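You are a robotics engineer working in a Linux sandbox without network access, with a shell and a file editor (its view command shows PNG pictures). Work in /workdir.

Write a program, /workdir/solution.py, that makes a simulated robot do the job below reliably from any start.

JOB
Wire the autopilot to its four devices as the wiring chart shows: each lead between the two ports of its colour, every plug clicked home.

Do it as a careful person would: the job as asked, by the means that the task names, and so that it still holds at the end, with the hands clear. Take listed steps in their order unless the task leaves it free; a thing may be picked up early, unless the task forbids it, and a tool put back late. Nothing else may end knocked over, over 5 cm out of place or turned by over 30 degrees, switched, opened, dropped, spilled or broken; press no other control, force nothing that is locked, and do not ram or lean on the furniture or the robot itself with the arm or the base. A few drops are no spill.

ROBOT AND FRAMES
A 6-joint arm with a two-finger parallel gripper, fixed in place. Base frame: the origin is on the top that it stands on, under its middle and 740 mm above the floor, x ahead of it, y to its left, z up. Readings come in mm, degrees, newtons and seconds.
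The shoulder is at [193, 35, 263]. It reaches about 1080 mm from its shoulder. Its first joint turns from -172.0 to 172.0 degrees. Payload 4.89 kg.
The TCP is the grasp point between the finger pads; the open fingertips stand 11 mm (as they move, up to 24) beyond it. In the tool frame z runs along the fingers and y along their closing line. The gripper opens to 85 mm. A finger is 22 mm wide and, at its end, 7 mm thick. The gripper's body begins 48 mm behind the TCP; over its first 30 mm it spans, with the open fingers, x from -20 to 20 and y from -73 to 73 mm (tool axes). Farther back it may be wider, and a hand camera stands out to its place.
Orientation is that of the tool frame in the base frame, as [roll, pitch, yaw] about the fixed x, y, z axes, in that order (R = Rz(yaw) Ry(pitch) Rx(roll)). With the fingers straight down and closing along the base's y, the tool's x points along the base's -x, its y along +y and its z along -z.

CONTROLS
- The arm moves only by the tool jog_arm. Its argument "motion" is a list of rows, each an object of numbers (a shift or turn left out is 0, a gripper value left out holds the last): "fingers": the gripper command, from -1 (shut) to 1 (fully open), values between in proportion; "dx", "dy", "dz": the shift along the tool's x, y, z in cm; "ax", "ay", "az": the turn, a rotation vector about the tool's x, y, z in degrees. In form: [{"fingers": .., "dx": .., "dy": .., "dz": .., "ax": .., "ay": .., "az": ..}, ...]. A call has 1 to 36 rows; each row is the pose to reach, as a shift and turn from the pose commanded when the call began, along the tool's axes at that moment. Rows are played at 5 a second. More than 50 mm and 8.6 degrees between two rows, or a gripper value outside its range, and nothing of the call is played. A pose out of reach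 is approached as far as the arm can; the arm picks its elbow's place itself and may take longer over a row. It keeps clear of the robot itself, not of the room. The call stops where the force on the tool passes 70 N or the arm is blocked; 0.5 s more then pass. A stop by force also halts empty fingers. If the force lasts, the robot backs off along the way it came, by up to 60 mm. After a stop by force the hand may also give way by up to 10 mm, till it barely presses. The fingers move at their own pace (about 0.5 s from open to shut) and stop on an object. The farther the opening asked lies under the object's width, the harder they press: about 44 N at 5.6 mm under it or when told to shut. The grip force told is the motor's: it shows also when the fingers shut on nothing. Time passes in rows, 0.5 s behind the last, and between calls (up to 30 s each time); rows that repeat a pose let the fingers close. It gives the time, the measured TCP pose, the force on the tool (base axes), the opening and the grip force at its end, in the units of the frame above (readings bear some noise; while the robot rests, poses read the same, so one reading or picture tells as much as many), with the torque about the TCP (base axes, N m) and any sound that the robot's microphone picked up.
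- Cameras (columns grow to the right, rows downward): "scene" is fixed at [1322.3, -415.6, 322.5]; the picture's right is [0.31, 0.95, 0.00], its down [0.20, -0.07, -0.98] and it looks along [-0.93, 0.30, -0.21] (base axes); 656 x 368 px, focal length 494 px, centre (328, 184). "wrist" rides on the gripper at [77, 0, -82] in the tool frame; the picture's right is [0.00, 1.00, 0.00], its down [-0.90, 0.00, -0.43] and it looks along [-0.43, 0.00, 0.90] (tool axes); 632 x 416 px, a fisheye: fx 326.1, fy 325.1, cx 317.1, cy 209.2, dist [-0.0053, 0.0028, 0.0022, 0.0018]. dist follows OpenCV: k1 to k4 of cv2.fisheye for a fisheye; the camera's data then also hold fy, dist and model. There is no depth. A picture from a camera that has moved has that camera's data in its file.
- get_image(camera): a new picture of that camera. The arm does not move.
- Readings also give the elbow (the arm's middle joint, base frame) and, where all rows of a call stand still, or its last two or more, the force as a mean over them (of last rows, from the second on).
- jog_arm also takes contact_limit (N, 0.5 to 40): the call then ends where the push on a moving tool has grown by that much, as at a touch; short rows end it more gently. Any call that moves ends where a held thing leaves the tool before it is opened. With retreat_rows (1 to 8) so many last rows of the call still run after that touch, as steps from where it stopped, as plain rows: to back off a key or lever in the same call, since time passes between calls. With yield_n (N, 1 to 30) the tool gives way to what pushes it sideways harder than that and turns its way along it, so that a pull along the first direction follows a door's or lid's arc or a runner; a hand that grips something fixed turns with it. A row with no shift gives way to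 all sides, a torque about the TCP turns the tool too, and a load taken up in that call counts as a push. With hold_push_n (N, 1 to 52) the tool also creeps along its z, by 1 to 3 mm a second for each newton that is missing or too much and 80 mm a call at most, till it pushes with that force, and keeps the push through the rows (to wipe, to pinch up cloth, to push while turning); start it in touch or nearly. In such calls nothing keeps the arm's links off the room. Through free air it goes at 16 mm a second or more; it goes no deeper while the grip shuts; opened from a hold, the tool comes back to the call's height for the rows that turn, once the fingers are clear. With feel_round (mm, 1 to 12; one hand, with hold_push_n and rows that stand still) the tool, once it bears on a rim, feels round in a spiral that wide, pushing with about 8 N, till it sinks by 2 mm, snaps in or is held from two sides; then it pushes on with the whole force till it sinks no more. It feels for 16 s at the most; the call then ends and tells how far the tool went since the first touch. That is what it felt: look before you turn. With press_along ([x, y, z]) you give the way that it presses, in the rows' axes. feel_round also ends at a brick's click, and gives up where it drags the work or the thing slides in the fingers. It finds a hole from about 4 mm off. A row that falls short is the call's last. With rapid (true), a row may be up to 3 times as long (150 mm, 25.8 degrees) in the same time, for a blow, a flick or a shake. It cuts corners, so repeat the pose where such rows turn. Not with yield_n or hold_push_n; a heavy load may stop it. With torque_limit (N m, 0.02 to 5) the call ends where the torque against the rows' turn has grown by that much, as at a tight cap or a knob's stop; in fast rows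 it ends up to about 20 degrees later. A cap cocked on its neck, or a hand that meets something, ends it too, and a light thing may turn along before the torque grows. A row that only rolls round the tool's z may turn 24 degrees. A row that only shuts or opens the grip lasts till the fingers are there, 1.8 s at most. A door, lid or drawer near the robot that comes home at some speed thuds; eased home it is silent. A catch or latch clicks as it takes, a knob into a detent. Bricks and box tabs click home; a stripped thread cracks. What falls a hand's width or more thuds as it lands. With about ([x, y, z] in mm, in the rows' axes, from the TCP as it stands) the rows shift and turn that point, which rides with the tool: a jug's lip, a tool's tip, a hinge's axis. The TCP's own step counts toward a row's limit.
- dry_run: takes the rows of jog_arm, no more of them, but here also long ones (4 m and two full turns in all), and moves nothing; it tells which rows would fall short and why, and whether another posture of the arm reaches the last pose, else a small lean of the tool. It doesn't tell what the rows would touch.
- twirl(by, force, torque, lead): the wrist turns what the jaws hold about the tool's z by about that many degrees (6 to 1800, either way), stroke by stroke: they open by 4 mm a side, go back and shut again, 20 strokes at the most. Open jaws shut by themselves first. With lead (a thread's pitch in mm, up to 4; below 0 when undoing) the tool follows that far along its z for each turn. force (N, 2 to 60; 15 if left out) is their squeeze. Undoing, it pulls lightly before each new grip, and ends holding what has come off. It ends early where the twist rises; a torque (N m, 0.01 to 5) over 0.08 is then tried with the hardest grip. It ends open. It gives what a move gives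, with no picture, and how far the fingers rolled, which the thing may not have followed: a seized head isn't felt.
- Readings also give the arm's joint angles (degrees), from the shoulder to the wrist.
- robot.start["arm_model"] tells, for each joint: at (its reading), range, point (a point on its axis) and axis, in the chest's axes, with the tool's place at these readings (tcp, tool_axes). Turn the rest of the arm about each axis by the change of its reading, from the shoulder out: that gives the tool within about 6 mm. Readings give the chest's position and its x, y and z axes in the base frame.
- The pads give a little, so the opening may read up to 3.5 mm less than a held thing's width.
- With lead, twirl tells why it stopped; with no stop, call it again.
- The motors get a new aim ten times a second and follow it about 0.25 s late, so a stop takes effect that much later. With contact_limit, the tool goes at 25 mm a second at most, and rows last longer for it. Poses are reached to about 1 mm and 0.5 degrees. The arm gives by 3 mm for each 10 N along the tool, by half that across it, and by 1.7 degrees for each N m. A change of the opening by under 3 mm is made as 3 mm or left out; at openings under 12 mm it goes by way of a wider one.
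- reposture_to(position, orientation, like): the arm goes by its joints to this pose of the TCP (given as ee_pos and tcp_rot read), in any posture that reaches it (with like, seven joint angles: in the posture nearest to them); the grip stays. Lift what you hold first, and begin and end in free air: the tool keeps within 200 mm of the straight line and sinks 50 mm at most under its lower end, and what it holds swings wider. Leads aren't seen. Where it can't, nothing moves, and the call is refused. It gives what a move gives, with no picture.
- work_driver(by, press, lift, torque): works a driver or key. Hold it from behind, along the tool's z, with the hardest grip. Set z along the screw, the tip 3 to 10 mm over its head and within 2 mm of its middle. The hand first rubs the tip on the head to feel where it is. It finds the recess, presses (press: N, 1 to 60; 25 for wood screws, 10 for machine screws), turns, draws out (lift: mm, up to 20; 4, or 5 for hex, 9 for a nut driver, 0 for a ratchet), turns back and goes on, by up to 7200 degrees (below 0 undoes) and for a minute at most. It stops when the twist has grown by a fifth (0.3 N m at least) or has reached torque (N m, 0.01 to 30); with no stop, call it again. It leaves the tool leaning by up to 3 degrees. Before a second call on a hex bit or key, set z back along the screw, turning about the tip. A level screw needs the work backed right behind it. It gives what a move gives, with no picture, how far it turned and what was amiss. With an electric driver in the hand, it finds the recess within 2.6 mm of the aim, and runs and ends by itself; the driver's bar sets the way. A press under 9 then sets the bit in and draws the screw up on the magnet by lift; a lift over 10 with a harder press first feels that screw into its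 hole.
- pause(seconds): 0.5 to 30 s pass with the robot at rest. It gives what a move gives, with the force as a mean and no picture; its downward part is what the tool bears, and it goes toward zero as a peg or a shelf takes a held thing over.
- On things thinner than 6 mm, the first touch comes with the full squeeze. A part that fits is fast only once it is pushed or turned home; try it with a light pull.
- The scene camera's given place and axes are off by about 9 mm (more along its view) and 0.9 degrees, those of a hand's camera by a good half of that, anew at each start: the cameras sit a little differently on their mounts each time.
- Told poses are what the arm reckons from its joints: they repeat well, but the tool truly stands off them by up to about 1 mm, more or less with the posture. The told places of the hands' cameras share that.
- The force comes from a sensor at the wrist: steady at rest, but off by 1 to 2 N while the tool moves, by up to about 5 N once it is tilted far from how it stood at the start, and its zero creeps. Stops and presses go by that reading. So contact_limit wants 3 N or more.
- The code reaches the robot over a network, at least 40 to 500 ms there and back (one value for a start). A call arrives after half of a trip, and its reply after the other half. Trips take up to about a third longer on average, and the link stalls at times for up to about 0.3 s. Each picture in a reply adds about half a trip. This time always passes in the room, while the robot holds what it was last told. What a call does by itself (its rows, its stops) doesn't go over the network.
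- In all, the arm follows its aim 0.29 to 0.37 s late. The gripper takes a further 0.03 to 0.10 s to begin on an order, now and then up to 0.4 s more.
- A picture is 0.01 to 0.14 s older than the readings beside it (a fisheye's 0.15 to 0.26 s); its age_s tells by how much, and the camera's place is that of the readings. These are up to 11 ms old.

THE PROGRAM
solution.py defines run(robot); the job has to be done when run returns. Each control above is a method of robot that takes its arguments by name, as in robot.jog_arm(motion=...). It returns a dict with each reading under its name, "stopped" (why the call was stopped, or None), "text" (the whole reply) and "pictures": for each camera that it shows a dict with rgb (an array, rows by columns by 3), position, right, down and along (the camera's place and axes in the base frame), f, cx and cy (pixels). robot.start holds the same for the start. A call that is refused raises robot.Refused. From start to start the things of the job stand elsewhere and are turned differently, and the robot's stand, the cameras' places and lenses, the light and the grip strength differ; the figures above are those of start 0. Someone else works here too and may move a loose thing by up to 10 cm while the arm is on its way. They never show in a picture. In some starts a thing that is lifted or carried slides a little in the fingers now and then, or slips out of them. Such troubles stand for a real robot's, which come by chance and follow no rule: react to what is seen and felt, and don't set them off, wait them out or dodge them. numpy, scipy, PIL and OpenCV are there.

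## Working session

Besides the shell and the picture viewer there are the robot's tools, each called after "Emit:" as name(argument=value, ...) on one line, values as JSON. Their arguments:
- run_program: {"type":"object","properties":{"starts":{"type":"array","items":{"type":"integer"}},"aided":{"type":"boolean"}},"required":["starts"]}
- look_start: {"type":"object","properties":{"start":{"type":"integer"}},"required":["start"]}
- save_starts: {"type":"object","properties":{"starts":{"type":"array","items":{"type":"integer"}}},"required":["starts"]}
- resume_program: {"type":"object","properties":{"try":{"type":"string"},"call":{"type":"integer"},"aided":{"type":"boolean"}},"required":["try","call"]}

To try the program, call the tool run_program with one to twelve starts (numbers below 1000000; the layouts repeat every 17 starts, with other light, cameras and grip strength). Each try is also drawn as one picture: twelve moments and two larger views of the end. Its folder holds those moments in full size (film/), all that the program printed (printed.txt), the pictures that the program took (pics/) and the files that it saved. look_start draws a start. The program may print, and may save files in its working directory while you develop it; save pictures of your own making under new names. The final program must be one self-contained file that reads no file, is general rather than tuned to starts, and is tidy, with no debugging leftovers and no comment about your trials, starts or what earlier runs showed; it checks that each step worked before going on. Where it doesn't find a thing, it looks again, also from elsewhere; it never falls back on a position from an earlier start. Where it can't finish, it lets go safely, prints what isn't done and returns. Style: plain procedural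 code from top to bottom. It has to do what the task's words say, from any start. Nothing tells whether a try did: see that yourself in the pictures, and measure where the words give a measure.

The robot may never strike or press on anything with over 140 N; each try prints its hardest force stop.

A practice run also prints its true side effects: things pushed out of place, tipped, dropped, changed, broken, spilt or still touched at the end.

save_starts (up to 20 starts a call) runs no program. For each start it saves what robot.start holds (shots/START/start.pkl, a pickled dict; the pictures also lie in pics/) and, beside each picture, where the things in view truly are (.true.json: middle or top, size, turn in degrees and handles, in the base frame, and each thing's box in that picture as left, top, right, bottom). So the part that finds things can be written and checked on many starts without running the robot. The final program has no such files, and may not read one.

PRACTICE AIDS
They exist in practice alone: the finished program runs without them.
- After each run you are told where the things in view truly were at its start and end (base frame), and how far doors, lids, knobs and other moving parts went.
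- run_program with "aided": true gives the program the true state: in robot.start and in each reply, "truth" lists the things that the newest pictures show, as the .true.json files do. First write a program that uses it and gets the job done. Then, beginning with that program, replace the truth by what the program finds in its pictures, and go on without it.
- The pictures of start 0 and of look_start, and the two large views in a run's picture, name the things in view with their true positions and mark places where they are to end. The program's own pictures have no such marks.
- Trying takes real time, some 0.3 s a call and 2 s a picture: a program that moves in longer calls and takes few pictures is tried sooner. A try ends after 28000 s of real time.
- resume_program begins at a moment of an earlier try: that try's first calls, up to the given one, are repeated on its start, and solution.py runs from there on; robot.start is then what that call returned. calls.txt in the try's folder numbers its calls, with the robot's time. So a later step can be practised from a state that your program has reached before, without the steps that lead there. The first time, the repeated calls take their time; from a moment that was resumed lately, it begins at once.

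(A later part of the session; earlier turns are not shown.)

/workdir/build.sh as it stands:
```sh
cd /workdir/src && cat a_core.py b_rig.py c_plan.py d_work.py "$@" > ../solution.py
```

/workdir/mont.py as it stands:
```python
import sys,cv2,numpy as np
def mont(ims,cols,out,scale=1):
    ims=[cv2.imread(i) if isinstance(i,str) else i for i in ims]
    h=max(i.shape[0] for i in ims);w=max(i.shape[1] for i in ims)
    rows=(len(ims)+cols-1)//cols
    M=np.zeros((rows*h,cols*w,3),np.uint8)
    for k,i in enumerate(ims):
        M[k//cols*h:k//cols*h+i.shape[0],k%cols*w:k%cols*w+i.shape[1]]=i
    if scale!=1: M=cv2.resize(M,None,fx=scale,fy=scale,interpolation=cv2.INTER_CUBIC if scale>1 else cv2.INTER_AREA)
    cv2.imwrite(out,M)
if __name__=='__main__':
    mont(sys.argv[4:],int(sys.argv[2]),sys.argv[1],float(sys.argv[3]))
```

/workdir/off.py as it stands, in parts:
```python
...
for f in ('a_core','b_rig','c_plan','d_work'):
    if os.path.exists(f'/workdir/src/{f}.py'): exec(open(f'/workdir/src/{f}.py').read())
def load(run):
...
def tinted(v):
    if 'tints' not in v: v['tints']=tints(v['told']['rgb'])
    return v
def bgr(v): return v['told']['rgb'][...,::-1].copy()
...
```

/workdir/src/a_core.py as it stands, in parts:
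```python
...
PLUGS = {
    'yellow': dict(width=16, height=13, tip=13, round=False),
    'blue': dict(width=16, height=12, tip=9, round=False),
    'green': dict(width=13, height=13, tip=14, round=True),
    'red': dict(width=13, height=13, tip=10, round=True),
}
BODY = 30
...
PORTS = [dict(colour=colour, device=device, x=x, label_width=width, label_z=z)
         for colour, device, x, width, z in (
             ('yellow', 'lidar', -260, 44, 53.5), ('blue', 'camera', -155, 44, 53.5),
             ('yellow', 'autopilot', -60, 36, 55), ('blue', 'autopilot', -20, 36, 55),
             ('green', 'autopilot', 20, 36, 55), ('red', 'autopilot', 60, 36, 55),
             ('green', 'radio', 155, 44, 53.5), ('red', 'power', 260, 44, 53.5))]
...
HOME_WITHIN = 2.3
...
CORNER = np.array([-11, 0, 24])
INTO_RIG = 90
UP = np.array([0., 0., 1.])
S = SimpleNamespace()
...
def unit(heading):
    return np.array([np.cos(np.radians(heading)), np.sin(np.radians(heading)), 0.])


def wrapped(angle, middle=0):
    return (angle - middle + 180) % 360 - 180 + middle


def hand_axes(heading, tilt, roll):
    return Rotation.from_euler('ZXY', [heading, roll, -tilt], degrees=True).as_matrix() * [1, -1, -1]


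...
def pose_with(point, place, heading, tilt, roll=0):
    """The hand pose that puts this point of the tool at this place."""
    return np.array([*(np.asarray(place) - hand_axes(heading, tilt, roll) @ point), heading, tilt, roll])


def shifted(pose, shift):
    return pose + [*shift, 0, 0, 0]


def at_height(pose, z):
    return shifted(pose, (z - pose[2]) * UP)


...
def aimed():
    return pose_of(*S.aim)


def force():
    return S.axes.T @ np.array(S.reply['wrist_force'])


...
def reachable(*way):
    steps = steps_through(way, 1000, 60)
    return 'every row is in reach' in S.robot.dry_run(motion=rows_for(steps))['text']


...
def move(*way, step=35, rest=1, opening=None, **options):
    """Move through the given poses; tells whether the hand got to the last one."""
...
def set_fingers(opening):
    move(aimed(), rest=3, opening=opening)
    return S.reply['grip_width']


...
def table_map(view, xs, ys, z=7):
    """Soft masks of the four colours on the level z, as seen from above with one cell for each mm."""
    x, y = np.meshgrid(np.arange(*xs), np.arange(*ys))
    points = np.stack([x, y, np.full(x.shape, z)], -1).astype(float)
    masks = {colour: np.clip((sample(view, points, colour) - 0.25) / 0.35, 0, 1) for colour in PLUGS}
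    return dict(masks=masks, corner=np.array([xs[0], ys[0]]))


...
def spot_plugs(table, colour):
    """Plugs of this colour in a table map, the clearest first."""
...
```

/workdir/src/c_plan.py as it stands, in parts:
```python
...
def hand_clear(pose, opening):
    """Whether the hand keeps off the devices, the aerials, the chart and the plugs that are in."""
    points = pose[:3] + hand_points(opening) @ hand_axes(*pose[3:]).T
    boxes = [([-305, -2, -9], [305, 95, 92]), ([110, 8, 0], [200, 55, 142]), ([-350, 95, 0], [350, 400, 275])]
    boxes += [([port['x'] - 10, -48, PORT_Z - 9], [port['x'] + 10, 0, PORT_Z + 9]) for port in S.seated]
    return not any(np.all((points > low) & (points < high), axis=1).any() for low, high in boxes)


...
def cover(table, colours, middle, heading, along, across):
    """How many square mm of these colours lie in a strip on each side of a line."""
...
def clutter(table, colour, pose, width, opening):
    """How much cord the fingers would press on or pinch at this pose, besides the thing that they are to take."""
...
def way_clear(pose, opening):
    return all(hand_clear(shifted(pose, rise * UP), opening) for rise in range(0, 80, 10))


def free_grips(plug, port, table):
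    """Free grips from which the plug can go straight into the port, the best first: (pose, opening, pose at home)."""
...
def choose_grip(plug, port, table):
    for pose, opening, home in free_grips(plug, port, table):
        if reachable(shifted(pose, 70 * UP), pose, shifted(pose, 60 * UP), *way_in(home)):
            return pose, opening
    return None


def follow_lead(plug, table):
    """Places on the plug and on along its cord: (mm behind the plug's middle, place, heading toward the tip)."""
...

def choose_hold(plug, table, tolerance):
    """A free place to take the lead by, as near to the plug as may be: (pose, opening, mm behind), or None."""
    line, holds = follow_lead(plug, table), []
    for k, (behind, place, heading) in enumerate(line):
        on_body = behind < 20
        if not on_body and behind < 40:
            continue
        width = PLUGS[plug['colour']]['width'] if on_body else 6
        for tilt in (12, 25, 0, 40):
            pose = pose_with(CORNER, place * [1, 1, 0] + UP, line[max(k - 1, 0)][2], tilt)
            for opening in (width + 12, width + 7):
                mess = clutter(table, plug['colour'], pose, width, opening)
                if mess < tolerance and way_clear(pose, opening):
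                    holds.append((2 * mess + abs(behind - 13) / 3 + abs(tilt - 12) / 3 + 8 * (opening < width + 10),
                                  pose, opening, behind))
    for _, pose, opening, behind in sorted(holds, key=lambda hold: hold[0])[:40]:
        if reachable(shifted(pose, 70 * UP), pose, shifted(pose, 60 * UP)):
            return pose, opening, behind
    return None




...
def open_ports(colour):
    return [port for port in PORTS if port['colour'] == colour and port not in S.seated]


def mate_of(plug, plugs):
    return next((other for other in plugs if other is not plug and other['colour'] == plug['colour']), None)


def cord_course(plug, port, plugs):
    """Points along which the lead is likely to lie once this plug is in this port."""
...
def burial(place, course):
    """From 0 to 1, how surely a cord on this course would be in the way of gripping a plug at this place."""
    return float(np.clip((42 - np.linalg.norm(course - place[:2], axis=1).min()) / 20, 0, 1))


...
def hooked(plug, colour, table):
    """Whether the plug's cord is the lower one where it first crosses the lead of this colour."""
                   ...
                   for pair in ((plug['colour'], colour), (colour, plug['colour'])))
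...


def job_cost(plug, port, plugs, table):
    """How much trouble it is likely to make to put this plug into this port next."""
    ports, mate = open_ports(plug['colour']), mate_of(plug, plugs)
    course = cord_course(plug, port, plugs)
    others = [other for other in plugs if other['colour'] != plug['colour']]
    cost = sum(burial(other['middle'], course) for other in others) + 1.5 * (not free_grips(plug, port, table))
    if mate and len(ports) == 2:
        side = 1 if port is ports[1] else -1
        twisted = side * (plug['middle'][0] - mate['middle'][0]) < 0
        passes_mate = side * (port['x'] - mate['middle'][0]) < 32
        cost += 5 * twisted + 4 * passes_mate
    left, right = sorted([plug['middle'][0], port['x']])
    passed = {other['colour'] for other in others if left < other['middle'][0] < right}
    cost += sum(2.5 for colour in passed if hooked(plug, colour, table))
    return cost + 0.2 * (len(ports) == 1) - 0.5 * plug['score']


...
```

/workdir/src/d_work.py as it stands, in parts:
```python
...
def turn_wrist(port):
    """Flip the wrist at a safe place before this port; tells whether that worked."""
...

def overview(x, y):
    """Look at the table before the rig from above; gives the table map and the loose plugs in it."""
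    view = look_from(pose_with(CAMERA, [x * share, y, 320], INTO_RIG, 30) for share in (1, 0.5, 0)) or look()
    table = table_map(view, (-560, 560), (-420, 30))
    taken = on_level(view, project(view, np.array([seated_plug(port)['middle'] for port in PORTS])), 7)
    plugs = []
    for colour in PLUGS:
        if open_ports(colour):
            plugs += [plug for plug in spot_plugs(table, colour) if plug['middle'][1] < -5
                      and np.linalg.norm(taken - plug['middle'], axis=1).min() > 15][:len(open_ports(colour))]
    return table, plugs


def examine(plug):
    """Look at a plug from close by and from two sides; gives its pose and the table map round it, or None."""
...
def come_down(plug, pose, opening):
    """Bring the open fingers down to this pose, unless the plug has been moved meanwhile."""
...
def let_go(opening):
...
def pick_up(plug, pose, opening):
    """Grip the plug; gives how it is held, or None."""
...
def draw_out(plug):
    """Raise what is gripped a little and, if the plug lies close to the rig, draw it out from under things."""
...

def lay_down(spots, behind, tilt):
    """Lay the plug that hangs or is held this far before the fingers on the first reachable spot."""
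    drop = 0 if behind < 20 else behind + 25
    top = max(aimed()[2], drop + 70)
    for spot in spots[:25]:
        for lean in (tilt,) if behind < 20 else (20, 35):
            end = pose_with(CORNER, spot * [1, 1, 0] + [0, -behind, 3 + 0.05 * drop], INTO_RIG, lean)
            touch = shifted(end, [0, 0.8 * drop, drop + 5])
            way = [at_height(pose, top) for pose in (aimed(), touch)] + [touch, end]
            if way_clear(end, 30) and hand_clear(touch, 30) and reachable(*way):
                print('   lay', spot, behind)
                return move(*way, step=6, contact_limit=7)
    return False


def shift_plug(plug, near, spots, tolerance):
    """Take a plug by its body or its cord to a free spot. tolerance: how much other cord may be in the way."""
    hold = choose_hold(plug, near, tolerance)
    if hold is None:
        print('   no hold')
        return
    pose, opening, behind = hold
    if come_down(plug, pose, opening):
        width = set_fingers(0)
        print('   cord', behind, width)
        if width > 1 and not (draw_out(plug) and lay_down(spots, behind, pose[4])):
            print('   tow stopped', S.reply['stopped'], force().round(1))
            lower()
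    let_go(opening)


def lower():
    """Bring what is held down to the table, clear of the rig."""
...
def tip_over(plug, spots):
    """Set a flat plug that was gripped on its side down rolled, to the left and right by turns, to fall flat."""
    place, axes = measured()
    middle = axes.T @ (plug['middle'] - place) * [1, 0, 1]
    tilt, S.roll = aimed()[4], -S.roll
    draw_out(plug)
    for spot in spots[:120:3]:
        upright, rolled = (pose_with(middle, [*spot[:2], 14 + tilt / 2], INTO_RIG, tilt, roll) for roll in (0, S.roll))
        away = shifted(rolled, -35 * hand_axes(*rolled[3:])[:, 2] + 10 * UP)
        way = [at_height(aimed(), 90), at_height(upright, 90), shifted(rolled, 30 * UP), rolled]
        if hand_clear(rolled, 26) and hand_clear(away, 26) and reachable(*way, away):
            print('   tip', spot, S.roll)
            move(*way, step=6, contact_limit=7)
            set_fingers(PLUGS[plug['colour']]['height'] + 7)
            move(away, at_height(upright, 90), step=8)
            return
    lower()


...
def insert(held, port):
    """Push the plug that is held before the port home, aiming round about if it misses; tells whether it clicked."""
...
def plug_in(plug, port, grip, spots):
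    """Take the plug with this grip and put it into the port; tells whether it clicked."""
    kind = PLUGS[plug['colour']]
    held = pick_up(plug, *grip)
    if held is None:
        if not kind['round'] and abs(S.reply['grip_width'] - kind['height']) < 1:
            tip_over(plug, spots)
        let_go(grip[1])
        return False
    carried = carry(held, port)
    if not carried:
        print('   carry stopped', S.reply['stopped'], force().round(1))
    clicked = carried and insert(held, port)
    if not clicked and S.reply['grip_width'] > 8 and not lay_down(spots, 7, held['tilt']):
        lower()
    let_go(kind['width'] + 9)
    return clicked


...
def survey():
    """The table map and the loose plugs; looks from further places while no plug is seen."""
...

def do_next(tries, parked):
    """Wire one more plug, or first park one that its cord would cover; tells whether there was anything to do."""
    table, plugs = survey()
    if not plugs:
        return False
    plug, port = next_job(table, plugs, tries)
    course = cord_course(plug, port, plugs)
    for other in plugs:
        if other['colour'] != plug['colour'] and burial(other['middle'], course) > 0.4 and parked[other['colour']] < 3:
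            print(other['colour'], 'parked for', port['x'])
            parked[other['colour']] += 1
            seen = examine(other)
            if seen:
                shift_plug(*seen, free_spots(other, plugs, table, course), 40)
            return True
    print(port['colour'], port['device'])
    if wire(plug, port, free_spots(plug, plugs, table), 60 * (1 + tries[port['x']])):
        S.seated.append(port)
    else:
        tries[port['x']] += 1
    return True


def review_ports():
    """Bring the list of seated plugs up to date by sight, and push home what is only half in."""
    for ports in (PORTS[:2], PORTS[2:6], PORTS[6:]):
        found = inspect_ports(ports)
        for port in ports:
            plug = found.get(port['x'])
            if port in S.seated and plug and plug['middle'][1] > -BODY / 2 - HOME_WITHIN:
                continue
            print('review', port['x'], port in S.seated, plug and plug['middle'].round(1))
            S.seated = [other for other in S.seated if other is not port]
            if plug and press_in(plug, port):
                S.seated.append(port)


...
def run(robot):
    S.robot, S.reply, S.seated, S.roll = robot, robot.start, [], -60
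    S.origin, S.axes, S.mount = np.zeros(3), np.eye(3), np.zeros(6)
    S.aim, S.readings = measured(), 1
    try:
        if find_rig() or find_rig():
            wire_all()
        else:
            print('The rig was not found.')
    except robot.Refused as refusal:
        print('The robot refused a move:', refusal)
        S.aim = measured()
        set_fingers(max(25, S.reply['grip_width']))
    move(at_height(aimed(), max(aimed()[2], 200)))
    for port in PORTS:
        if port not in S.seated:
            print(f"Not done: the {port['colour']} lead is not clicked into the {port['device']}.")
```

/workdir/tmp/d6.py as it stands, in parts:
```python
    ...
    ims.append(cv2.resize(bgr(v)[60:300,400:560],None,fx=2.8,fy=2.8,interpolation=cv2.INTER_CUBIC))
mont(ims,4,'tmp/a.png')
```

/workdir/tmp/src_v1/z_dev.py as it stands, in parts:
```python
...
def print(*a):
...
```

```bash
cd /workdir; rm -rf tmp/src_v2; cp -r src tmp/src_v2; python - <<'E'
import re
def sub(path, old, new, count=1):
    s=open(path).read()
    assert s.count(old)>=1, old
    open(path,'w').write(s.replace(old,new,count))
def replace_def(path, name, new):
    s=open(path).read()
    m=re.search(r'^def '+name+r'\(.*?(?=^\n\n(?:def |# -)|\Z)', s, re.S|re.M)
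    assert m, name
    open(path,'w').write(s[:m.start()]+new.strip('\n')+'\n'+s[m.end():])
C='src/c_plan.py'; D='src/d_work.py'
replace_def(C,'choose_hold','''
def holds_at(plug, table, behind, place, heading):
    """Ways to take the lead at this place on its body or its cord: (cost, pose, opening).

    Where other cords lie beside the body, the fingertips stay above them.
    """
    width = PLUGS[plug['colour']]['width'] if behind < 20 else 6
    others = [colour for colour in PLUGS if colour != plug['colour']]
    for way in (heading, heading + 180):
        for tilt in (12, 25, 0, 40):
            for opening in (width + 12, width + 7):
                pose = pose_with(CORNER, place * [1, 1, 0] + UP, wrapped(way, 120), tilt)
                mess = clutter(table, plug['colour'], pose, width, opening)
                cost = abs(behind - 13) / 2 + abs(tilt - 12) / 3 + 8 * (opening < width + 10) + 20 * (way != heading)
                yield cost + 2 * mess + 90 * (behind > 20), pose, opening
                if behind < 20 and tilt == 0:
                    across = cover(table, others, place, way, (-2, 24), (0.5, width / 2))
                    yield cost + 60 + across + mess / 10, shifted(pose, 4 * UP), opening


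def choose_hold(plug, table):
    """The best place to take the lead by, other than those tried before: (pose, opening, mm behind, heading), or None."""
    line, holds = follow_lead(plug, table), []
    for k, (behind, place, _) in enumerate(line):
        heading = line[max(k - 1, 0)][2]
        for cost, pose, opening in holds_at(plug, table, behind, place, heading) if not 20 < behind < 40 else []:
            tried = sum(np.linalg.norm(pose[:3] - other) < 20 for other in S.tried)
            if -50 < pose[3] + wrapped(INTO_RIG - heading) < 290 and way_clear(pose, opening):
                holds.append((cost + 50 * tried, pose, opening, behind, heading))
    for _, pose, *rest in sorted(holds, key=lambda hold: hold[0])[:150]:
        if reachable(shifted(pose, 70 * UP), pose, shifted(pose, 60 * UP)):
            return pose, *rest
    return None
''')
s=open(C).read()
s=s[:s.index('def job_cost')]+'''def side_of(port):
    """1 for the right one of a lead's two ports, -1 for the left one."""
    return np.sign(sum(port['x'] - other['x'] for other in PORTS if other['colour'] == port['colour']))


def free_spots(plug, plugs, table, job=None):
    """Places where the plug, pointing at the rig, would lie free and out of this job's way: (cost, place), best first."""
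    mate = mate_of(plug, plugs)
    ends = [port for port in PORTS if port['colour'] == plug['colour']]
    ports = open_ports(plug['colour']) or ends
    port = ports[-1] if mate and mate['middle'][0] < plug['middle'][0] else ports[0]
    limit = mate['middle'][0] if mate else ends[port is ends[0]]['x']
    taken, course = list(S.seated), None
    if job:
        taken.append(job[1])
        limit, course = (job[1]['x'], None) if job[0] is mate else (limit, cord_course(*job, plugs))
    cords = sum(mask for colour, mask in table['masks'].items() if colour != plug['colour'])
    mess = sum(weight * cv2.boxFilter(cords, -1, size, normalize=False) for weight, size in ((1, (64, 85)), (2, (48, 50))))
    spots = []
    for x in range(-310, 311, 10):
        for y in range(-190, -64, 15):
            spot = np.array([x, y, PLUGS[plug['colour']]['height'] / 2])
            cost = mess[y - table['corner'][1], x - table['corner'][0]] + 1.2 * abs(y + 70)
            cost += sum(300 if other in taken else 80 for other in PORTS if other is not port and abs(other['x'] - x) < 38)
            cost += 300 * (side_of(port) * (x - limit) < 38) + 3 * max(0, abs(x - limit) - 210)
            cost += 600 * burial(spot, course) if course is not None else 0
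            spots.append((cost + 0.6 * np.linalg.norm(spot - plug['middle']) + 0.2 * abs(x - port['x']), spot))
    return sorted(spots, key=lambda spot: spot[0])


def in_the_way(plug, port, plugs):
    """The plugs to park before this one goes into this port: those that its cord would cover, and a mate it would pass."""
    course, mate = cord_course(plug, port, plugs), mate_of(plug, plugs)
    covered = [other for other in plugs if other['colour'] != plug['colour'] and burial(other['middle'], course) > 0.4]
    passed = mate and side_of(port) * (port['x'] - mate['middle'][0]) < 32
    return covered + [mate] if passed else covered


def job_cost(plug, port, plugs, table):
    """How much trouble it is likely to make to put this plug into this port next."""
    mate, course = mate_of(plug, plugs), cord_course(plug, port, plugs)
    others = [other for other in plugs if other['colour'] != plug['colour']]
    cost = 0.5 * sum(burial(other['middle'], course) for other in others) + 1.5 * (not free_grips(plug, port, table))
    for other in in_the_way(plug, port, plugs):
        cost += 0.6 * (other is mate) + free_spots(other, plugs, table, (plug, port))[0][0] / 150
    if mate and side_of(port) * (plug['middle'][0] - mate['middle'][0]) < 0:
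        cost += 6
    left, right = sorted([plug['middle'][0], port['x']])
    passed = {other['colour'] for other in others if left < other['middle'][0] < right}
    cost += sum(2.5 for colour in passed if hooked(plug, colour, table))
    return cost + 0.2 * (mate is None) - 0.5 * plug['score']


def next_job(table, plugs, tries):
    """The loose plug and the open port to do next."""
    jobs = [(plug, port) for plug in plugs for port in open_ports(plug['colour'])]
    return min(jobs, key=lambda job: job_cost(*job, plugs, table) + 0.7 * tries[job[1]['x']])
'''
s=s.replace('\n\n\n\n\n# ---','\n\n\n# ---')
open(C,'w').write(s)

replace_def(D,'lay_down','''
def lay_down(spots, behind, heading, low):
    """Lay the plug on the first spot within reach, turned toward the rig as far as the wrist allows.

    The lead is held this far behind the plug's middle, where it has this heading, by fingertips that were this low.
    """
    drop = 0 if behind < 20 else behind + 20
    start, turn = aimed(), wrapped(INTO_RIG - heading)
    for share in (1, 0.6, 0.3):
        ahead = unit(heading + share * turn)
        for _, spot in spots[:25]:
            for tilt in (start[4],) if behind < 20 else (20, 35):
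                corner = spot * [1, 1, 0] - (behind + 0.15 * drop) * ahead + (low + 2 + 0.05 * drop) * UP
                end = pose_with(CORNER, corner, start[3] + share * turn, tilt)
                touch = shifted(end, 0.8 * drop * ahead + (drop + 5) * UP)
                way = [at_height(pose, max(start[2], drop + 65)) for pose in (start, touch)] + [touch, end]
                if way_clear(end, 30) and hand_clear(touch, 30) and reachable(*way):
                    print('   lay', spot, behind, share)
                    return move(*way, step=6, contact_limit=7)
    return False
''')
replace_def(D,'shift_plug','''
def shift_plug(plug, near, spots):
    """Take a plug by its body or its cord to a free spot."""
    hold = choose_hold(plug, near)
    if hold is None:
        print('   no hold')
        return
    pose, opening, behind, heading = hold
    S.tried.append(pose[:3])
    if come_down(plug, pose, opening):
        width = set_fingers(0)
        low = (pose[:3] + hand_axes(*pose[3:]) @ CORNER)[2]
        print('   cord', behind, width, round(low), pose[3:5].round())
        alone = 1 < width < (PLUGS[plug['colour']]['width'] + 1.5 if behind < 20 else 5.5)
        if alone and not (draw_out(plug) and lay_down(spots, behind, heading, low)):
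            print('   tow stopped', S.reply['stopped'], force().round(1))
            lower()
    let_go(opening)
''')
sub(D,"for spot in spots[:120:3]:","for _, spot in spots[:120:3]:")
sub(D,"lay_down(spots, 7, held['tilt'])","lay_down(spots, 7, aimed()[3], 1)")
replace_def(D,'wire','''
def wire(plug, port, spots):
    """One try at putting this loose plug into this port, or else at getting it free; tells whether it clicked."""
    seen = examine(plug)
    if seen is None:
        print('   not seen')
        return False
    plug, near = seen
    stuck = sum(np.linalg.norm(plug['middle'] - other) < 8 for other in S.gripped) > 1
    flipped = not stuck and port in S.cramped and free_grips(plug, port, near) and turn_wrist(port)
    grip = None if stuck else choose_grip(plug, port, near)
    clicked = grip is not None and plug_in(plug, port, grip, spots)
    if flipped:
        turn_wrist(port)
    if grip is None:
        print('   no grip')
        shift_plug(plug, near, spots)
    return clicked
''')
sub(D,"""    held = pick_up(plug, *grip)
    if held is None:
""","""    held = pick_up(plug, *grip)
    if held is None:
        S.gripped.append(plug['middle'])
""")
replace_def(D,'do_next','''
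def do_next(tries, parked):
    """Wire one more plug, or first park one that is in its way; tells whether there was anything to do."""
    table, plugs = survey()
    if not plugs:
        return False
    plug, port = next_job(table, plugs, tries)
    for other in in_the_way(plug, port, plugs):
        if parked[other['colour']] < 3:
            print(other['colour'], 'parked for', port['x'])
            parked[other['colour']] += 1
            seen = examine(other)
            if seen:
                shift_plug(*seen, free_spots(other, plugs, table, (plug, port)))
            return True
    print(port['colour'], port['device'])
    if wire(plug, port, free_spots(plug, plugs, table)):
        S.seated.append(port)
    else:
        tries[port['x']] += 1
    return True
''')
sub(D,"plug['middle'][1] > -BODY / 2 - HOME_WITHIN:","plug['middle'][1] > -BODY / 2 - 0.55:")
sub(D,"S.robot, S.reply, S.seated, S.roll = robot, robot.start, [], -60","S.robot, S.reply, S.roll = robot, robot.start, -60\n    S.seated, S.tried, S.gripped = [], [], []")
E
cat > tmp/d5.py <<'E'
import sys; sys.path.insert(0,'/workdir')
from off import *
import time
ims=[]
for run in sorted(glob.glob('runs/016*')+glob.glob('runs/019*'),key=lambda r:int(r.split('start')[1])%17):
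    L,V=load(run[5:]); v=tinted([v for v in V if 'overview' in v['meta']['stack']][0])
    S.seated=[]
    table=table_map(v,(-560,560),(-420,30))
    plugs=[p for c in PLUGS for p in [q for q in spot_plugs(table,c) if q['middle'][1]<0][:2]]
    t=time.time(); plug,port=next_job(table,plugs,{p['x']:0 for p in PORTS})
    w=[f"{o['colour'][0]}{int(o['middle'][0])}>{free_spots(o,plugs,table,(plug,port))[0][1][:2].astype(int)}" for o in in_the_way(plug,port,plugs)]
    txt=f"{int(run.split('start')[1])%17} {plug['colour'][0]}{int(plug['middle'][0])}>{port['x']} {' '.join(w)}"
    print(txt,round(job_cost(plug,port,plugs,table),2),round(time.time()-t,1))
    im=cv2.resize(bgr(v)[20:330,40:590],None,fx=.7,fy=.7); cv2.putText(im,txt,(5,210),0,.5,(255,0,255),2); ims.append(im)
mont(ims,5,'tmp/a.png')
E
python tmp/d5.py
```

```text
0 g215>155 g164>[110 -70] 0.53 2.1
1 y-72>-60  -0.47 2.3
2 r88>60  -0.34 2.2
2 r88>60  -0.34 2.2
3 y-49>-60  -0.48 2.2
4 r78>60  -0.49 2.2
5 y-52>-60  -0.48 2.3
6 r64>60  -0.49 1.7
7 r38>60  -0.47 2.1
8 y-67>-260 b-228>[-210  -70] -0.05 2.1
9 r51>60  -0.48 2.1
10 g181>20 r31>[100 -70] 0.52 2.0
11 r51>60  -0.49 1.8
12 r75>60  -0.48 2.1
13 r91>60  -0.46 1.8
14 r106>60  -0.48 1.7
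15 r88>60  -0.47 2.3
16 r86>60  -0.48 2.0
```

View /workdir/tmp/a.png

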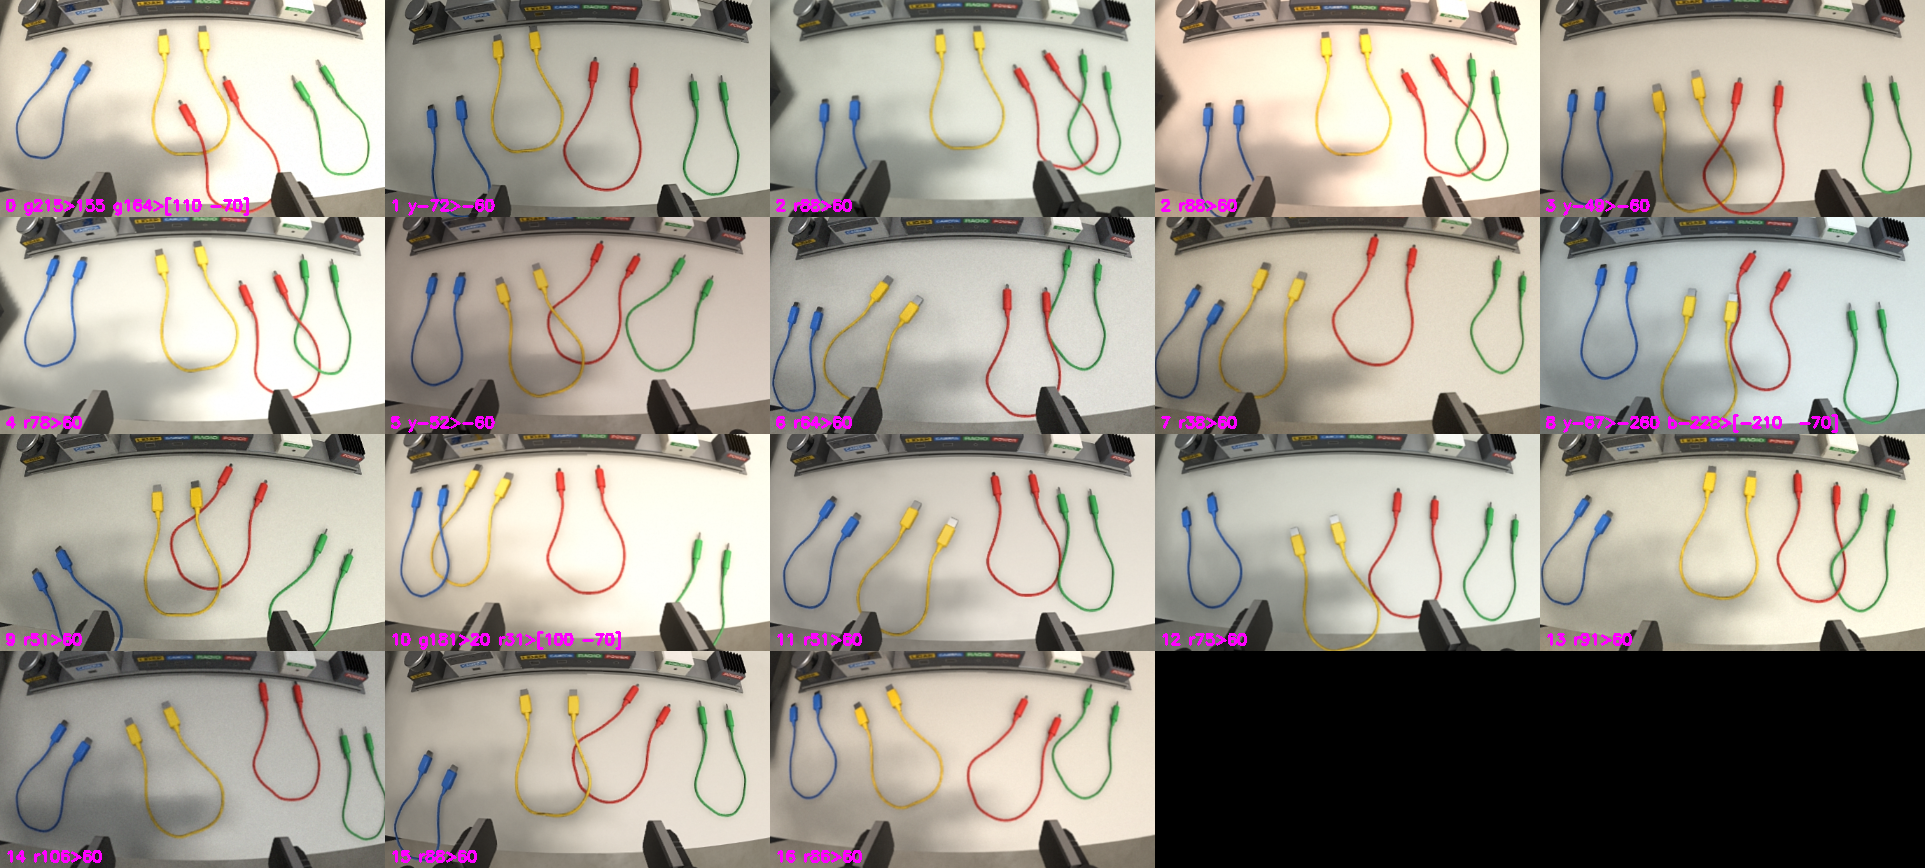

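```bash
cd /workdir; sh build.sh z_dev.py; python -c "import ast;ast.parse(open('solution.py').read())"
```

```text
(no output)
```

Emit:
run_program(starts=[51,52,53,54,55,56,57,58,59,60,61,62])

```text
start 51: the program ran to its end; ended at 562 s after 309 calls; force stops 0; side effects: none; picture: runs/025_start51/film.png
truly, at the start (base frame, mm): yellow lead middle [534.0, -171.0, 3.0]; yellow plug middle [495.0, -69.0, 7.0], turned 5.0 degrees; yellow plug middle [555.0, -63.0, 7.0], turned 4.0 degrees; blue lead middle [286.0, -183.0, 3.0]; blue plug middle [313.0, -79.0, 6.0], turned -31.0 degrees; blue plug middle [364.0, -109.0, 6.0], turned -31.0 degrees; green lead middle [784.0, -212.0, 3.0]; green plug middle [703.0, -137.0, 7.0], turned 31.0 degrees; green plug middle [754.0, -105.0, 7.0], turned 31.0 degrees; red lead middle [608.0, -254.0, 3.0]; red plug middle [531.0, -177.0, 7.0], turned 28.0 degrees; red plug middle [592.0, -142.0, 7.0], turned 23.0 degrees
truly, at the end (base frame, mm): yellow lead middle [396.0, -131.0, 24.0]; yellow plug middle [280.0, -38.0, 40.0], turned 0.0 degrees; yellow plug middle [480.0, -38.0, 40.0], turned 0.0 degrees; blue lead middle [427.0, -136.0, 21.0]; blue plug middle [385.0, -40.0, 40.0], turned 0.0 degrees; blue plug middle [520.0, -39.0, 40.0], turned 0.0 degrees; green lead middle [651.0, -137.0, 21.0]; green plug middle [560.0, -37.0, 40.0], turned 0.0 degrees; green plug middle [695.0, -37.0, 40.0], turned 0.0 degrees; red lead middle [682.0, -130.0, 25.0]; red plug middle [600.0, -39.0, 40.0], turned 0.0 degrees; red plug middle [800.0, -39.0, 40.0], turned -1.0 degrees; wiring chart middle [509.0, 248.0, 133.0], turned -4.0 degrees
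DONE 8 559.6 [0, 0, 0, 0, 0, 0, 0, 0] [0, 1, 1, 1] 0

start 52: the program ran to its end; ended at 561 s after 308 calls; force stops 0; side effects: none; picture: runs/025_start52/film.png
truly, at the start (base frame, mm): yellow lead middle [457.0, -161.0, 3.0]; yellow plug middle [410.0, -62.0, 7.0], turned 10.0 degrees; yellow plug middle [469.0, -52.0, 7.0], turned 10.0 degrees; blue lead middle [345.0, -267.0, 3.0]; blue plug middle [295.0, -171.0, 6.0], turned 11.0 degrees; blue plug middle [354.0, -160.0, 6.0], turned 11.0 degrees; green lead middle [751.0, -233.0, 3.0]; green plug middle [716.0, -129.0, 7.0], turned 3.0 degrees; green plug middle [776.0, -126.0, 7.0], turned 3.0 degrees; red lead middle [574.0, -214.0, 3.0]; red plug middle [558.0, -107.0, 7.0], turned -8.0 degrees; red plug middle [618.0, -115.0, 7.0], turned -8.0 degrees
truly, at the end (base frame, mm): yellow lead middle [382.0, -135.0, 22.0]; yellow plug middle [280.0, -38.0, 40.0], turned 0.0 degrees; yellow plug middle [480.0, -38.0, 40.0], turned 0.0 degrees; blue lead middle [452.0, -140.0, 19.0]; blue plug middle [385.0, -40.0, 40.0], turned 0.0 degrees; blue plug middle [520.0, -39.0, 40.0], turned 0.0 degrees; green lead middle [627.0, -140.0, 20.0]; green plug middle [560.0, -37.0, 40.0], turned 0.0 degrees; green plug middle [695.0, -37.0, 40.0], turned 0.0 degrees; red lead middle [699.0, -134.0, 21.0]; red plug middle [600.0, -39.0, 40.0], turned 0.0 degrees; red plug middle [800.0, -39.0, 40.0], turned 0.0 degrees; wiring chart middle [673.0, 154.0, 133.0], turned -3.0 degrees
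DONE 8 558.5 [1, 0, 0, 0, 0, 0, 0, 0] [1, 0, 0, 1] 0

start 53: the program ran to its end; ended at 544 s after 303 calls; force stops 0; side effects: none; picture: runs/025_start53/film.png
truly, at the start (base frame, mm): yellow lead middle [338.0, -432.0, 3.0]; yellow plug middle [382.0, -332.0, 7.0], turned -39.0 degrees; yellow plug middle [428.0, -370.0, 7.0], turned -39.0 degrees; blue lead middle [120.0, -367.0, 3.0]; blue plug middle [169.0, -271.0, 6.0], turned -43.0 degrees; blue plug middle [213.0, -312.0, 6.0], turned -43.0 degrees; green lead middle [461.0, -609.0, 4.0]; green plug middle [534.0, -515.0, 7.0], turned -49.0 degrees; green plug middle [548.0, -566.0, 7.0], turned -45.0 degrees; red lead middle [425.0, -566.0, 4.0]; red plug middle [429.0, -459.0, 7.0], turned -19.0 degrees; red plug middle [487.0, -476.0, 7.0], turned -16.0 degrees; wiring chart middle [529.0, -139.0, 133.0], turned -36.0 degrees
truly, at the end (base frame, mm): yellow lead middle [245.0, -294.0, 22.0]; yellow plug middle [242.0, -154.0, 39.0], turned -45.0 degrees; yellow plug middle [384.0, -295.0, 40.0], turned -45.0 degrees; blue lead middle [291.0, -347.0, 19.0]; blue plug middle [315.0, -230.0, 40.0], turned -45.0 degrees; blue plug middle [410.0, -325.0, 39.0], turned -45.0 degrees; green lead middle [416.0, -472.0, 19.0]; green plug middle [441.0, -351.0, 40.0], turned -45.0 degrees; green plug middle [536.0, -447.0, 40.0], turned -45.0 degrees; red lead middle [472.0, -519.0, 19.0]; red plug middle [467.0, -381.0, 40.0], turned -45.0 degrees; red plug middle [609.0, -523.0, 40.0], turned -45.0 degrees; wiring chart middle [529.0, -139.0, 133.0], turned -36.0 degrees
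DONE 8 541.4 [0, 0, 0, 0, 0, 0, 0, 0] [1, 0, 0, 1] 1

start 54: the program ran to its end; ended at 586 s after 308 calls; force stops 0; side effects: none; picture: runs/025_start54/film.png
truly, at the start (base frame, mm): yellow lead middle [487.0, -251.0, 3.0]; yellow plug middle [434.0, -156.0, 7.0], turned 13.0 degrees; yellow plug middle [491.0, -139.0, 7.0], turned 12.0 degrees; blue lead middle [299.0, -255.0, 3.0]; blue plug middle [271.0, -151.0, 6.0], turned -1.0 degrees; blue plug middle [331.0, -152.0, 6.0], turned -1.0 degrees; green lead middle [794.0, -242.0, 3.0]; green plug middle [754.0, -139.0, 7.0], turned 5.0 degrees; green plug middle [814.0, -134.0, 7.0], turned 5.0 degrees; red lead middle [558.0, -253.0, 5.0]; red plug middle [546.0, -149.0, 6.0], turned -10.0 degrees; red plug middle [604.0, -153.0, 7.0], turned -8.0 degrees
truly, at the end (base frame, mm): yellow lead middle [382.0, -135.0, 22.0]; yellow plug middle [280.0, -38.0, 40.0], turned 0.0 degrees; yellow plug middle [480.0, -38.0, 40.0], turned 0.0 degrees; blue lead middle [452.0, -140.0, 20.0]; blue plug middle [385.0, -40.0, 40.0], turned 0.0 degrees; blue plug middle [520.0, -40.0, 40.0], turned 0.0 degrees; green lead middle [651.0, -137.0, 22.0]; green plug middle [560.0, -37.0, 40.0], turned 1.0 degrees; green plug middle [695.0, -37.0, 40.0], turned 0.0 degrees; red lead middle [682.0, -130.0, 26.0]; red plug middle [600.0, -40.0, 40.0], turned 0.0 degrees; red plug middle [800.0, -40.0, 40.0], turned -1.0 degrees; wiring chart middle [667.0, 202.0, 133.0], turned -6.0 degrees
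DONE 8 583.7 [0, 0, 0, 0, 0, 1, 0, 0] [1, 0, 1, 0] 0

start 55: the program ran to its end; ended at 936 s after 934 calls; force stops 0; side effects: none; picture: runs/025_start55/film.png
truly, at the start (base frame, mm): yellow lead middle [339.0, -436.0, 3.0]; yellow plug middle [370.0, -331.0, 7.0], turned -32.0 degrees; yellow plug middle [421.0, -363.0, 7.0], turned -32.0 degrees; blue lead middle [171.0, -263.0, 3.0]; blue plug middle [242.0, -182.0, 6.0], turned -57.0 degrees; blue plug middle [275.0, -232.0, 6.0], turned -57.0 degrees; green lead middle [476.0, -585.0, 4.0]; green plug middle [531.0, -489.0, 7.0], turned -47.0 degrees; green plug middle [573.0, -533.0, 7.0], turned -46.0 degrees; red lead middle [403.0, -560.0, 4.0]; red plug middle [421.0, -454.0, 7.0], turned -26.0 degrees; red plug middle [475.0, -480.0, 7.0], turned -26.0 degrees; wiring chart middle [520.0, -105.0, 133.0], turned -43.0 degrees
truly, at the end (base frame, mm): yellow lead middle [244.0, -294.0, 23.0]; yellow plug middle [241.0, -155.0, 41.0], turned -45.0 degrees; yellow plug middle [383.0, -295.0, 40.0], turned -45.0 degrees; blue lead middle [300.0, -357.0, 20.0]; blue plug middle [317.0, -233.0, 40.0], turned -33.0 degrees; blue plug middle [411.0, -325.0, 40.0], turned -45.0 degrees; green lead middle [415.0, -471.0, 21.0]; green plug middle [441.0, -352.0, 40.0], turned -45.0 degrees; green plug middle [536.0, -447.0, 40.0], turned -45.0 degrees; red lead middle [468.0, -516.0, 19.0]; red plug middle [467.0, -381.0, 40.0], turned -45.0 degrees; red plug middle [608.0, -523.0, 40.0], turned -47.0 degrees; wiring chart middle [520.0, -105.0, 133.0], turned -43.0 degrees
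review -155 True [-149.7  -17.1   40.1]
DONE 8 933.9 [3, 0, 0, 0, 0, 0, 0, 0] [0, 3, 1, 0] 1

start 56: the program ran to its end; ended at 620 s after 313 calls; force stops 0; side effects: none; picture: runs/025_start56/film.png
truly, at the start (base frame, mm): yellow lead middle [495.0, -211.0, 4.0]; yellow plug middle [431.0, -121.0, 7.0], turned 20.0 degrees; yellow plug middle [488.0, -101.0, 7.0], turned 19.0 degrees; blue lead middle [310.0, -203.0, 3.0]; blue plug middle [292.0, -97.0, 6.0], turned -7.0 degrees; blue plug middle [352.0, -103.0, 6.0], turned -7.0 degrees; green lead middle [675.0, -176.0, 3.0]; green plug middle [708.0, -71.0, 7.0], turned -34.0 degrees; green plug middle [759.0, -104.0, 7.0], turned -33.0 degrees; red lead middle [559.0, -163.0, 3.0]; red plug middle [574.0, -59.0, 7.0], turned -21.0 degrees; red plug middle [629.0, -77.0, 7.0], turned -30.0 degrees
truly, at the end (base frame, mm): yellow lead middle [382.0, -135.0, 22.0]; yellow plug middle [280.0, -37.0, 40.0], turned 0.0 degrees; yellow plug middle [480.0, -37.0, 40.0], turned 0.0 degrees; blue lead middle [452.0, -140.0, 20.0]; blue plug middle [385.0, -39.0, 40.0], turned 0.0 degrees; blue plug middle [520.0, -39.0, 40.0], turned 0.0 degrees; green lead middle [655.0, -135.0, 22.0]; green plug middle [560.0, -37.0, 40.0], turned 0.0 degrees; green plug middle [695.0, -37.0, 40.0], turned 0.0 degrees; red lead middle [697.0, -135.0, 19.0]; red plug middle [601.0, -40.0, 40.0], turned 3.0 degrees; red plug middle [800.0, -39.0, 40.0], turned 0.0 degrees; wiring chart middle [647.0, 206.0, 133.0], turned -9.0 degrees
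review 260 True None
DONE 8 617.2 [0, 0, 0, 0, 0, 0, 1, 0] [0, 0, 0, 0] 0

start 57: the program ran to its end; ended at 535 s after 292 calls; force stops 0; side effects: none; picture: runs/025_start57/film.png
truly, at the start (base frame, mm): yellow lead middle [379.0, -212.0, 3.0]; yellow plug middle [416.0, -109.0, 7.0], turned -36.0 degrees; yellow plug middle [464.0, -144.0, 7.0], turned -36.0 degrees; blue lead middle [246.0, -245.0, 3.0]; blue plug middle [241.0, -137.0, 6.0], turned -14.0 degrees; blue plug middle [299.0, -151.0, 6.0], turned -14.0 degrees; green lead middle [718.0, -162.0, 3.0]; green plug middle [711.0, -48.0, 7.0], turned -18.0 degrees; green plug middle [768.0, -67.0, 7.0], turned -18.0 degrees; red lead middle [631.0, -232.0, 3.0]; red plug middle [604.0, -127.0, 7.0], turned -2.0 degrees; red plug middle [664.0, -129.0, 7.0], turned -2.0 degrees
truly, at the end (base frame, mm): yellow lead middle [382.0, -135.0, 22.0]; yellow plug middle [280.0, -38.0, 40.0], turned 0.0 degrees; yellow plug middle [480.0, -38.0, 40.0], turned 0.0 degrees; blue lead middle [452.0, -140.0, 20.0]; blue plug middle [385.0, -40.0, 40.0], turned 0.0 degrees; blue plug middle [520.0, -39.0, 40.0], turned 0.0 degrees; green lead middle [637.0, -140.0, 20.0]; green plug middle [560.0, -37.0, 40.0], turned 0.0 degrees; green plug middle [695.0, -37.0, 40.0], turned 0.0 degrees; red lead middle [699.0, -135.0, 22.0]; red plug middle [600.0, -39.0, 40.0], turned 0.0 degrees; red plug middle [800.0, -39.0, 40.0], turned 0.0 degrees; wiring chart middle [612.0, 225.0, 133.0], turned 9.0 degrees
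DONE 8 532.9 [0, 0, 0, 0, 0, 0, 0, 0] [1, 0, 0, 1] 0

start 58: the program ran to its end; ended at 476 s after 271 calls; force stops 0; side effects: none; picture: runs/025_start58/film.png
truly, at the start (base frame, mm): yellow lead middle [407.0, -257.0, 3.0]; yellow plug middle [414.0, -147.0, 7.0], turned -19.0 degrees; yellow plug middle [470.0, -167.0, 7.0], turned -19.0 degrees; blue lead middle [260.0, -271.0, 3.0]; blue plug middle [288.0, -167.0, 6.0], turned -31.0 degrees; blue plug middle [339.0, -198.0, 6.0], turned -31.0 degrees; green lead middle [784.0, -225.0, 3.0]; green plug middle [793.0, -115.0, 7.0], turned -20.0 degrees; green plug middle [849.0, -136.0, 7.0], turned -20.0 degrees; red lead middle [580.0, -210.0, 3.0]; red plug middle [578.0, -102.0, 7.0], turned -15.0 degrees; red plug middle [636.0, -117.0, 7.0], turned -15.0 degrees; wiring chart middle [559.0, 136.0, 133.0], turned -7.0 degrees
truly, at the end (base frame, mm): yellow lead middle [382.0, -185.0, 22.0]; yellow plug middle [280.0, -88.0, 40.0], turned 0.0 degrees; yellow plug middle [480.0, -88.0, 40.0], turned 0.0 degrees; blue lead middle [452.0, -190.0, 19.0]; blue plug middle [385.0, -90.0, 40.0], turned 0.0 degrees; blue plug middle [520.0, -90.0, 40.0], turned 0.0 degrees; green lead middle [628.0, -190.0, 19.0]; green plug middle [560.0, -88.0, 40.0], turned 0.0 degrees; green plug middle [695.0, -87.0, 40.0], turned 0.0 degrees; red lead middle [699.0, -185.0, 22.0]; red plug middle [600.0, -90.0, 40.0], turned 0.0 degrees; red plug middle [800.0, -90.0, 40.0], turned -1.0 degrees; wiring chart middle [559.0, 136.0, 133.0], turned -7.0 degrees
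DONE 8 473.5 [0, 0, 0, 0, 0, 0, 0, 0] [1, 0, 0, 0] 0

start 59: the program ran to its end; ended at 597 s after 289 calls; force stops 0; side effects: none; picture: runs/025_start59/film.png
truly, at the start (base frame, mm): yellow lead middle [490.0, -292.0, 3.0]; yellow plug middle [474.0, -183.0, 7.0], turned -8.0 degrees; yellow plug middle [534.0, -192.0, 7.0], turned -8.0 degrees; blue lead middle [339.0, -231.0, 3.0]; blue plug middle [314.0, -126.0, 6.0], turned -3.0 degrees; blue plug middle [374.0, -129.0, 6.0], turned -3.0 degrees; green lead middle [761.0, -300.0, 3.0]; green plug middle [719.0, -198.0, 7.0], turned 6.0 degrees; green plug middle [779.0, -191.0, 7.0], turned 6.0 degrees; red lead middle [573.0, -232.0, 3.0]; red plug middle [558.0, -115.0, 7.0], turned -29.0 degrees; red plug middle [610.0, -145.0, 7.0], turned -29.0 degrees; wiring chart middle [545.0, 152.0, 133.0], turned 0.0 degrees
truly, at the end (base frame, mm): yellow lead middle [397.0, -181.0, 24.0]; yellow plug middle [280.0, -88.0, 40.0], turned 0.0 degrees; yellow plug middle [480.0, -88.0, 39.0], turned 0.0 degrees; blue lead middle [428.0, -186.0, 21.0]; blue plug middle [385.0, -89.0, 40.0], turned 0.0 degrees; blue plug middle [520.0, -89.0, 40.0], turned 0.0 degrees; green lead middle [667.0, -176.0, 25.0]; green plug middle [560.0, -87.0, 40.0], turned 1.0 degrees; green plug middle [695.0, -87.0, 40.0], turned 0.0 degrees; red lead middle [694.0, -184.0, 21.0]; red plug middle [600.0, -89.0, 40.0], turned 0.0 degrees; red plug middle [800.0, -89.0, 40.0], turned 0.0 degrees; wiring chart middle [545.0, 152.0, 133.0], turned 0.0 degrees
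DONE 8 594.0 [0, 0, 0, 0, 0, 0, 0, 0] [0, 1, 0, 1] 0

start 60: the program ran to its end; ended at 553 s after 271 calls; force stops 0; side effects: none; picture: runs/025_start60/film.png
truly, at the start (base frame, mm): yellow lead middle [525.0, -206.0, 5.0]; yellow plug middle [490.0, -103.0, 7.0], turned 3.0 degrees; yellow plug middle [547.0, -98.0, 9.0], turned 3.0 degrees; blue lead middle [378.0, -288.0, 2.0]; blue plug middle [293.0, -222.0, 6.0], turned 36.0 degrees; blue plug middle [341.0, -187.0, 6.0], turned 36.0 degrees; green lead middle [711.0, -268.0, 3.0]; green plug middle [740.0, -162.0, 7.0], turned -31.0 degrees; green plug middle [791.0, -193.0, 7.0], turned -31.0 degrees; red lead middle [570.0, -167.0, 3.0]; red plug middle [590.0, -62.0, 7.0], turned -27.0 degrees; red plug middle [644.0, -87.0, 7.0], turned -25.0 degrees
truly, at the end (base frame, mm): yellow lead middle [382.0, -135.0, 22.0]; yellow plug middle [280.0, -38.0, 40.0], turned 0.0 degrees; yellow plug middle [480.0, -37.0, 40.0], turned 0.0 degrees; blue lead middle [452.0, -140.0, 19.0]; blue plug middle [385.0, -39.0, 40.0], turned 0.0 degrees; blue plug middle [520.0, -39.0, 40.0], turned 0.0 degrees; green lead middle [628.0, -140.0, 19.0]; green plug middle [560.0, -37.0, 40.0], turned 0.0 degrees; green plug middle [695.0, -37.0, 40.0], turned 0.0 degrees; red lead middle [700.0, -134.0, 22.0]; red plug middle [600.0, -39.0, 40.0], turned 0.0 degrees; red plug middle [800.0, -39.0, 40.0], turned 0.0 degrees; wiring chart middle [538.0, 202.0, 133.0], turned -18.0 degrees
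DONE 8 550.2 [0, 0, 0, 0, 0, 0, 0, 0] [1, 0, 0, 0] 0

start 61: the program ran to its end; ended at 516 s after 291 calls; force stops 0; side effects: none; picture: runs/025_start61/film.png
truly, at the start (base frame, mm): yellow lead middle [358.0, -168.0, 3.0]; yellow plug middle [368.0, -59.0, 7.0], turned -21.0 degrees; yellow plug middle [424.0, -80.0, 7.0], turned -21.0 degrees; blue lead middle [282.0, -189.0, 4.0]; blue plug middle [253.0, -83.0, 6.0], turned -2.0 degrees; blue plug middle [314.0, -87.0, 6.0], turned 1.0 degrees; green lead middle [722.0, -283.0, 2.0]; green plug middle [721.0, -173.0, 7.0], turned -15.0 degrees; green plug middle [778.0, -188.0, 7.0], turned -15.0 degrees; red lead middle [552.0, -176.0, 3.0]; red plug middle [512.0, -75.0, 7.0], turned 6.0 degrees; red plug middle [571.0, -69.0, 7.0], turned 6.0 degrees
truly, at the end (base frame, mm): yellow lead middle [382.0, -135.0, 22.0]; yellow plug middle [280.0, -38.0, 40.0], turned 0.0 degrees; yellow plug middle [480.0, -37.0, 40.0], turned 0.0 degrees; blue lead middle [452.0, -140.0, 19.0]; blue plug middle [385.0, -40.0, 40.0], turned 0.0 degrees; blue plug middle [520.0, -40.0, 40.0], turned 0.0 degrees; green lead middle [627.0, -140.0, 21.0]; green plug middle [560.0, -37.0, 40.0], turned 0.0 degrees; green plug middle [695.0, -37.0, 40.0], turned 0.0 degrees; red lead middle [699.0, -134.0, 22.0]; red plug middle [600.0, -39.0, 40.0], turned 0.0 degrees; red plug middle [800.0, -39.0, 40.0], turned 0.0 degrees; wiring chart middle [422.0, 193.0, 133.0], turned -8.0 degrees
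DONE 8 514.0 [0, 0, 0, 0, 0, 0, 0, 0] [1, 0, 0, 1] 0

start 62: the program ran to its end; ended at 434 s after 248 calls; force stops 0; side effects: none; picture: runs/025_start62/film.png
truly, at the start (base frame, mm): yellow lead middle [444.0, -233.0, 3.0]; yellow plug middle [465.0, -126.0, 7.0], turned -27.0 degrees; yellow plug middle [519.0, -153.0, 7.0], turned -27.0 degrees; blue lead middle [285.0, -205.0, 3.0]; blue plug middle [318.0, -103.0, 6.0], turned -34.0 degrees; blue plug middle [368.0, -136.0, 6.0], turned -34.0 degrees; green lead middle [735.0, -201.0, 4.0]; green plug middle [696.0, -97.0, 6.0], turned 8.0 degrees; green plug middle [754.0, -94.0, 7.0], turned 4.0 degrees; red lead middle [633.0, -176.0, 3.0]; red plug middle [591.0, -77.0, 7.0], turned 6.0 degrees; red plug middle [650.0, -70.0, 7.0], turned 7.0 degrees
truly, at the end (base frame, mm): yellow lead middle [398.0, -131.0, 25.0]; yellow plug middle [280.0, -38.0, 40.0], turned 0.0 degrees; yellow plug middle [480.0, -38.0, 40.0], turned 0.0 degrees; blue lead middle [428.0, -137.0, 21.0]; blue plug middle [385.0, -39.0, 40.0], turned 0.0 degrees; blue plug middle [520.0, -39.0, 40.0], turned 0.0 degrees; green lead middle [625.0, -140.0, 21.0]; green plug middle [560.0, -37.0, 40.0], turned 0.0 degrees; green plug middle [695.0, -37.0, 40.0], turned 0.0 degrees; red lead middle [701.0, -135.0, 23.0]; red plug middle [600.0, -39.0, 40.0], turned 1.0 degrees; red plug middle [800.0, -39.0, 40.0], turned 0.0 degrees; wiring chart middle [451.0, 173.0, 133.0], turned 1.0 degrees
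DONE 8 432.0 [0, 0, 0, 0, 0, 0, 0, 0] [0, 0, 0, 0] 0
```

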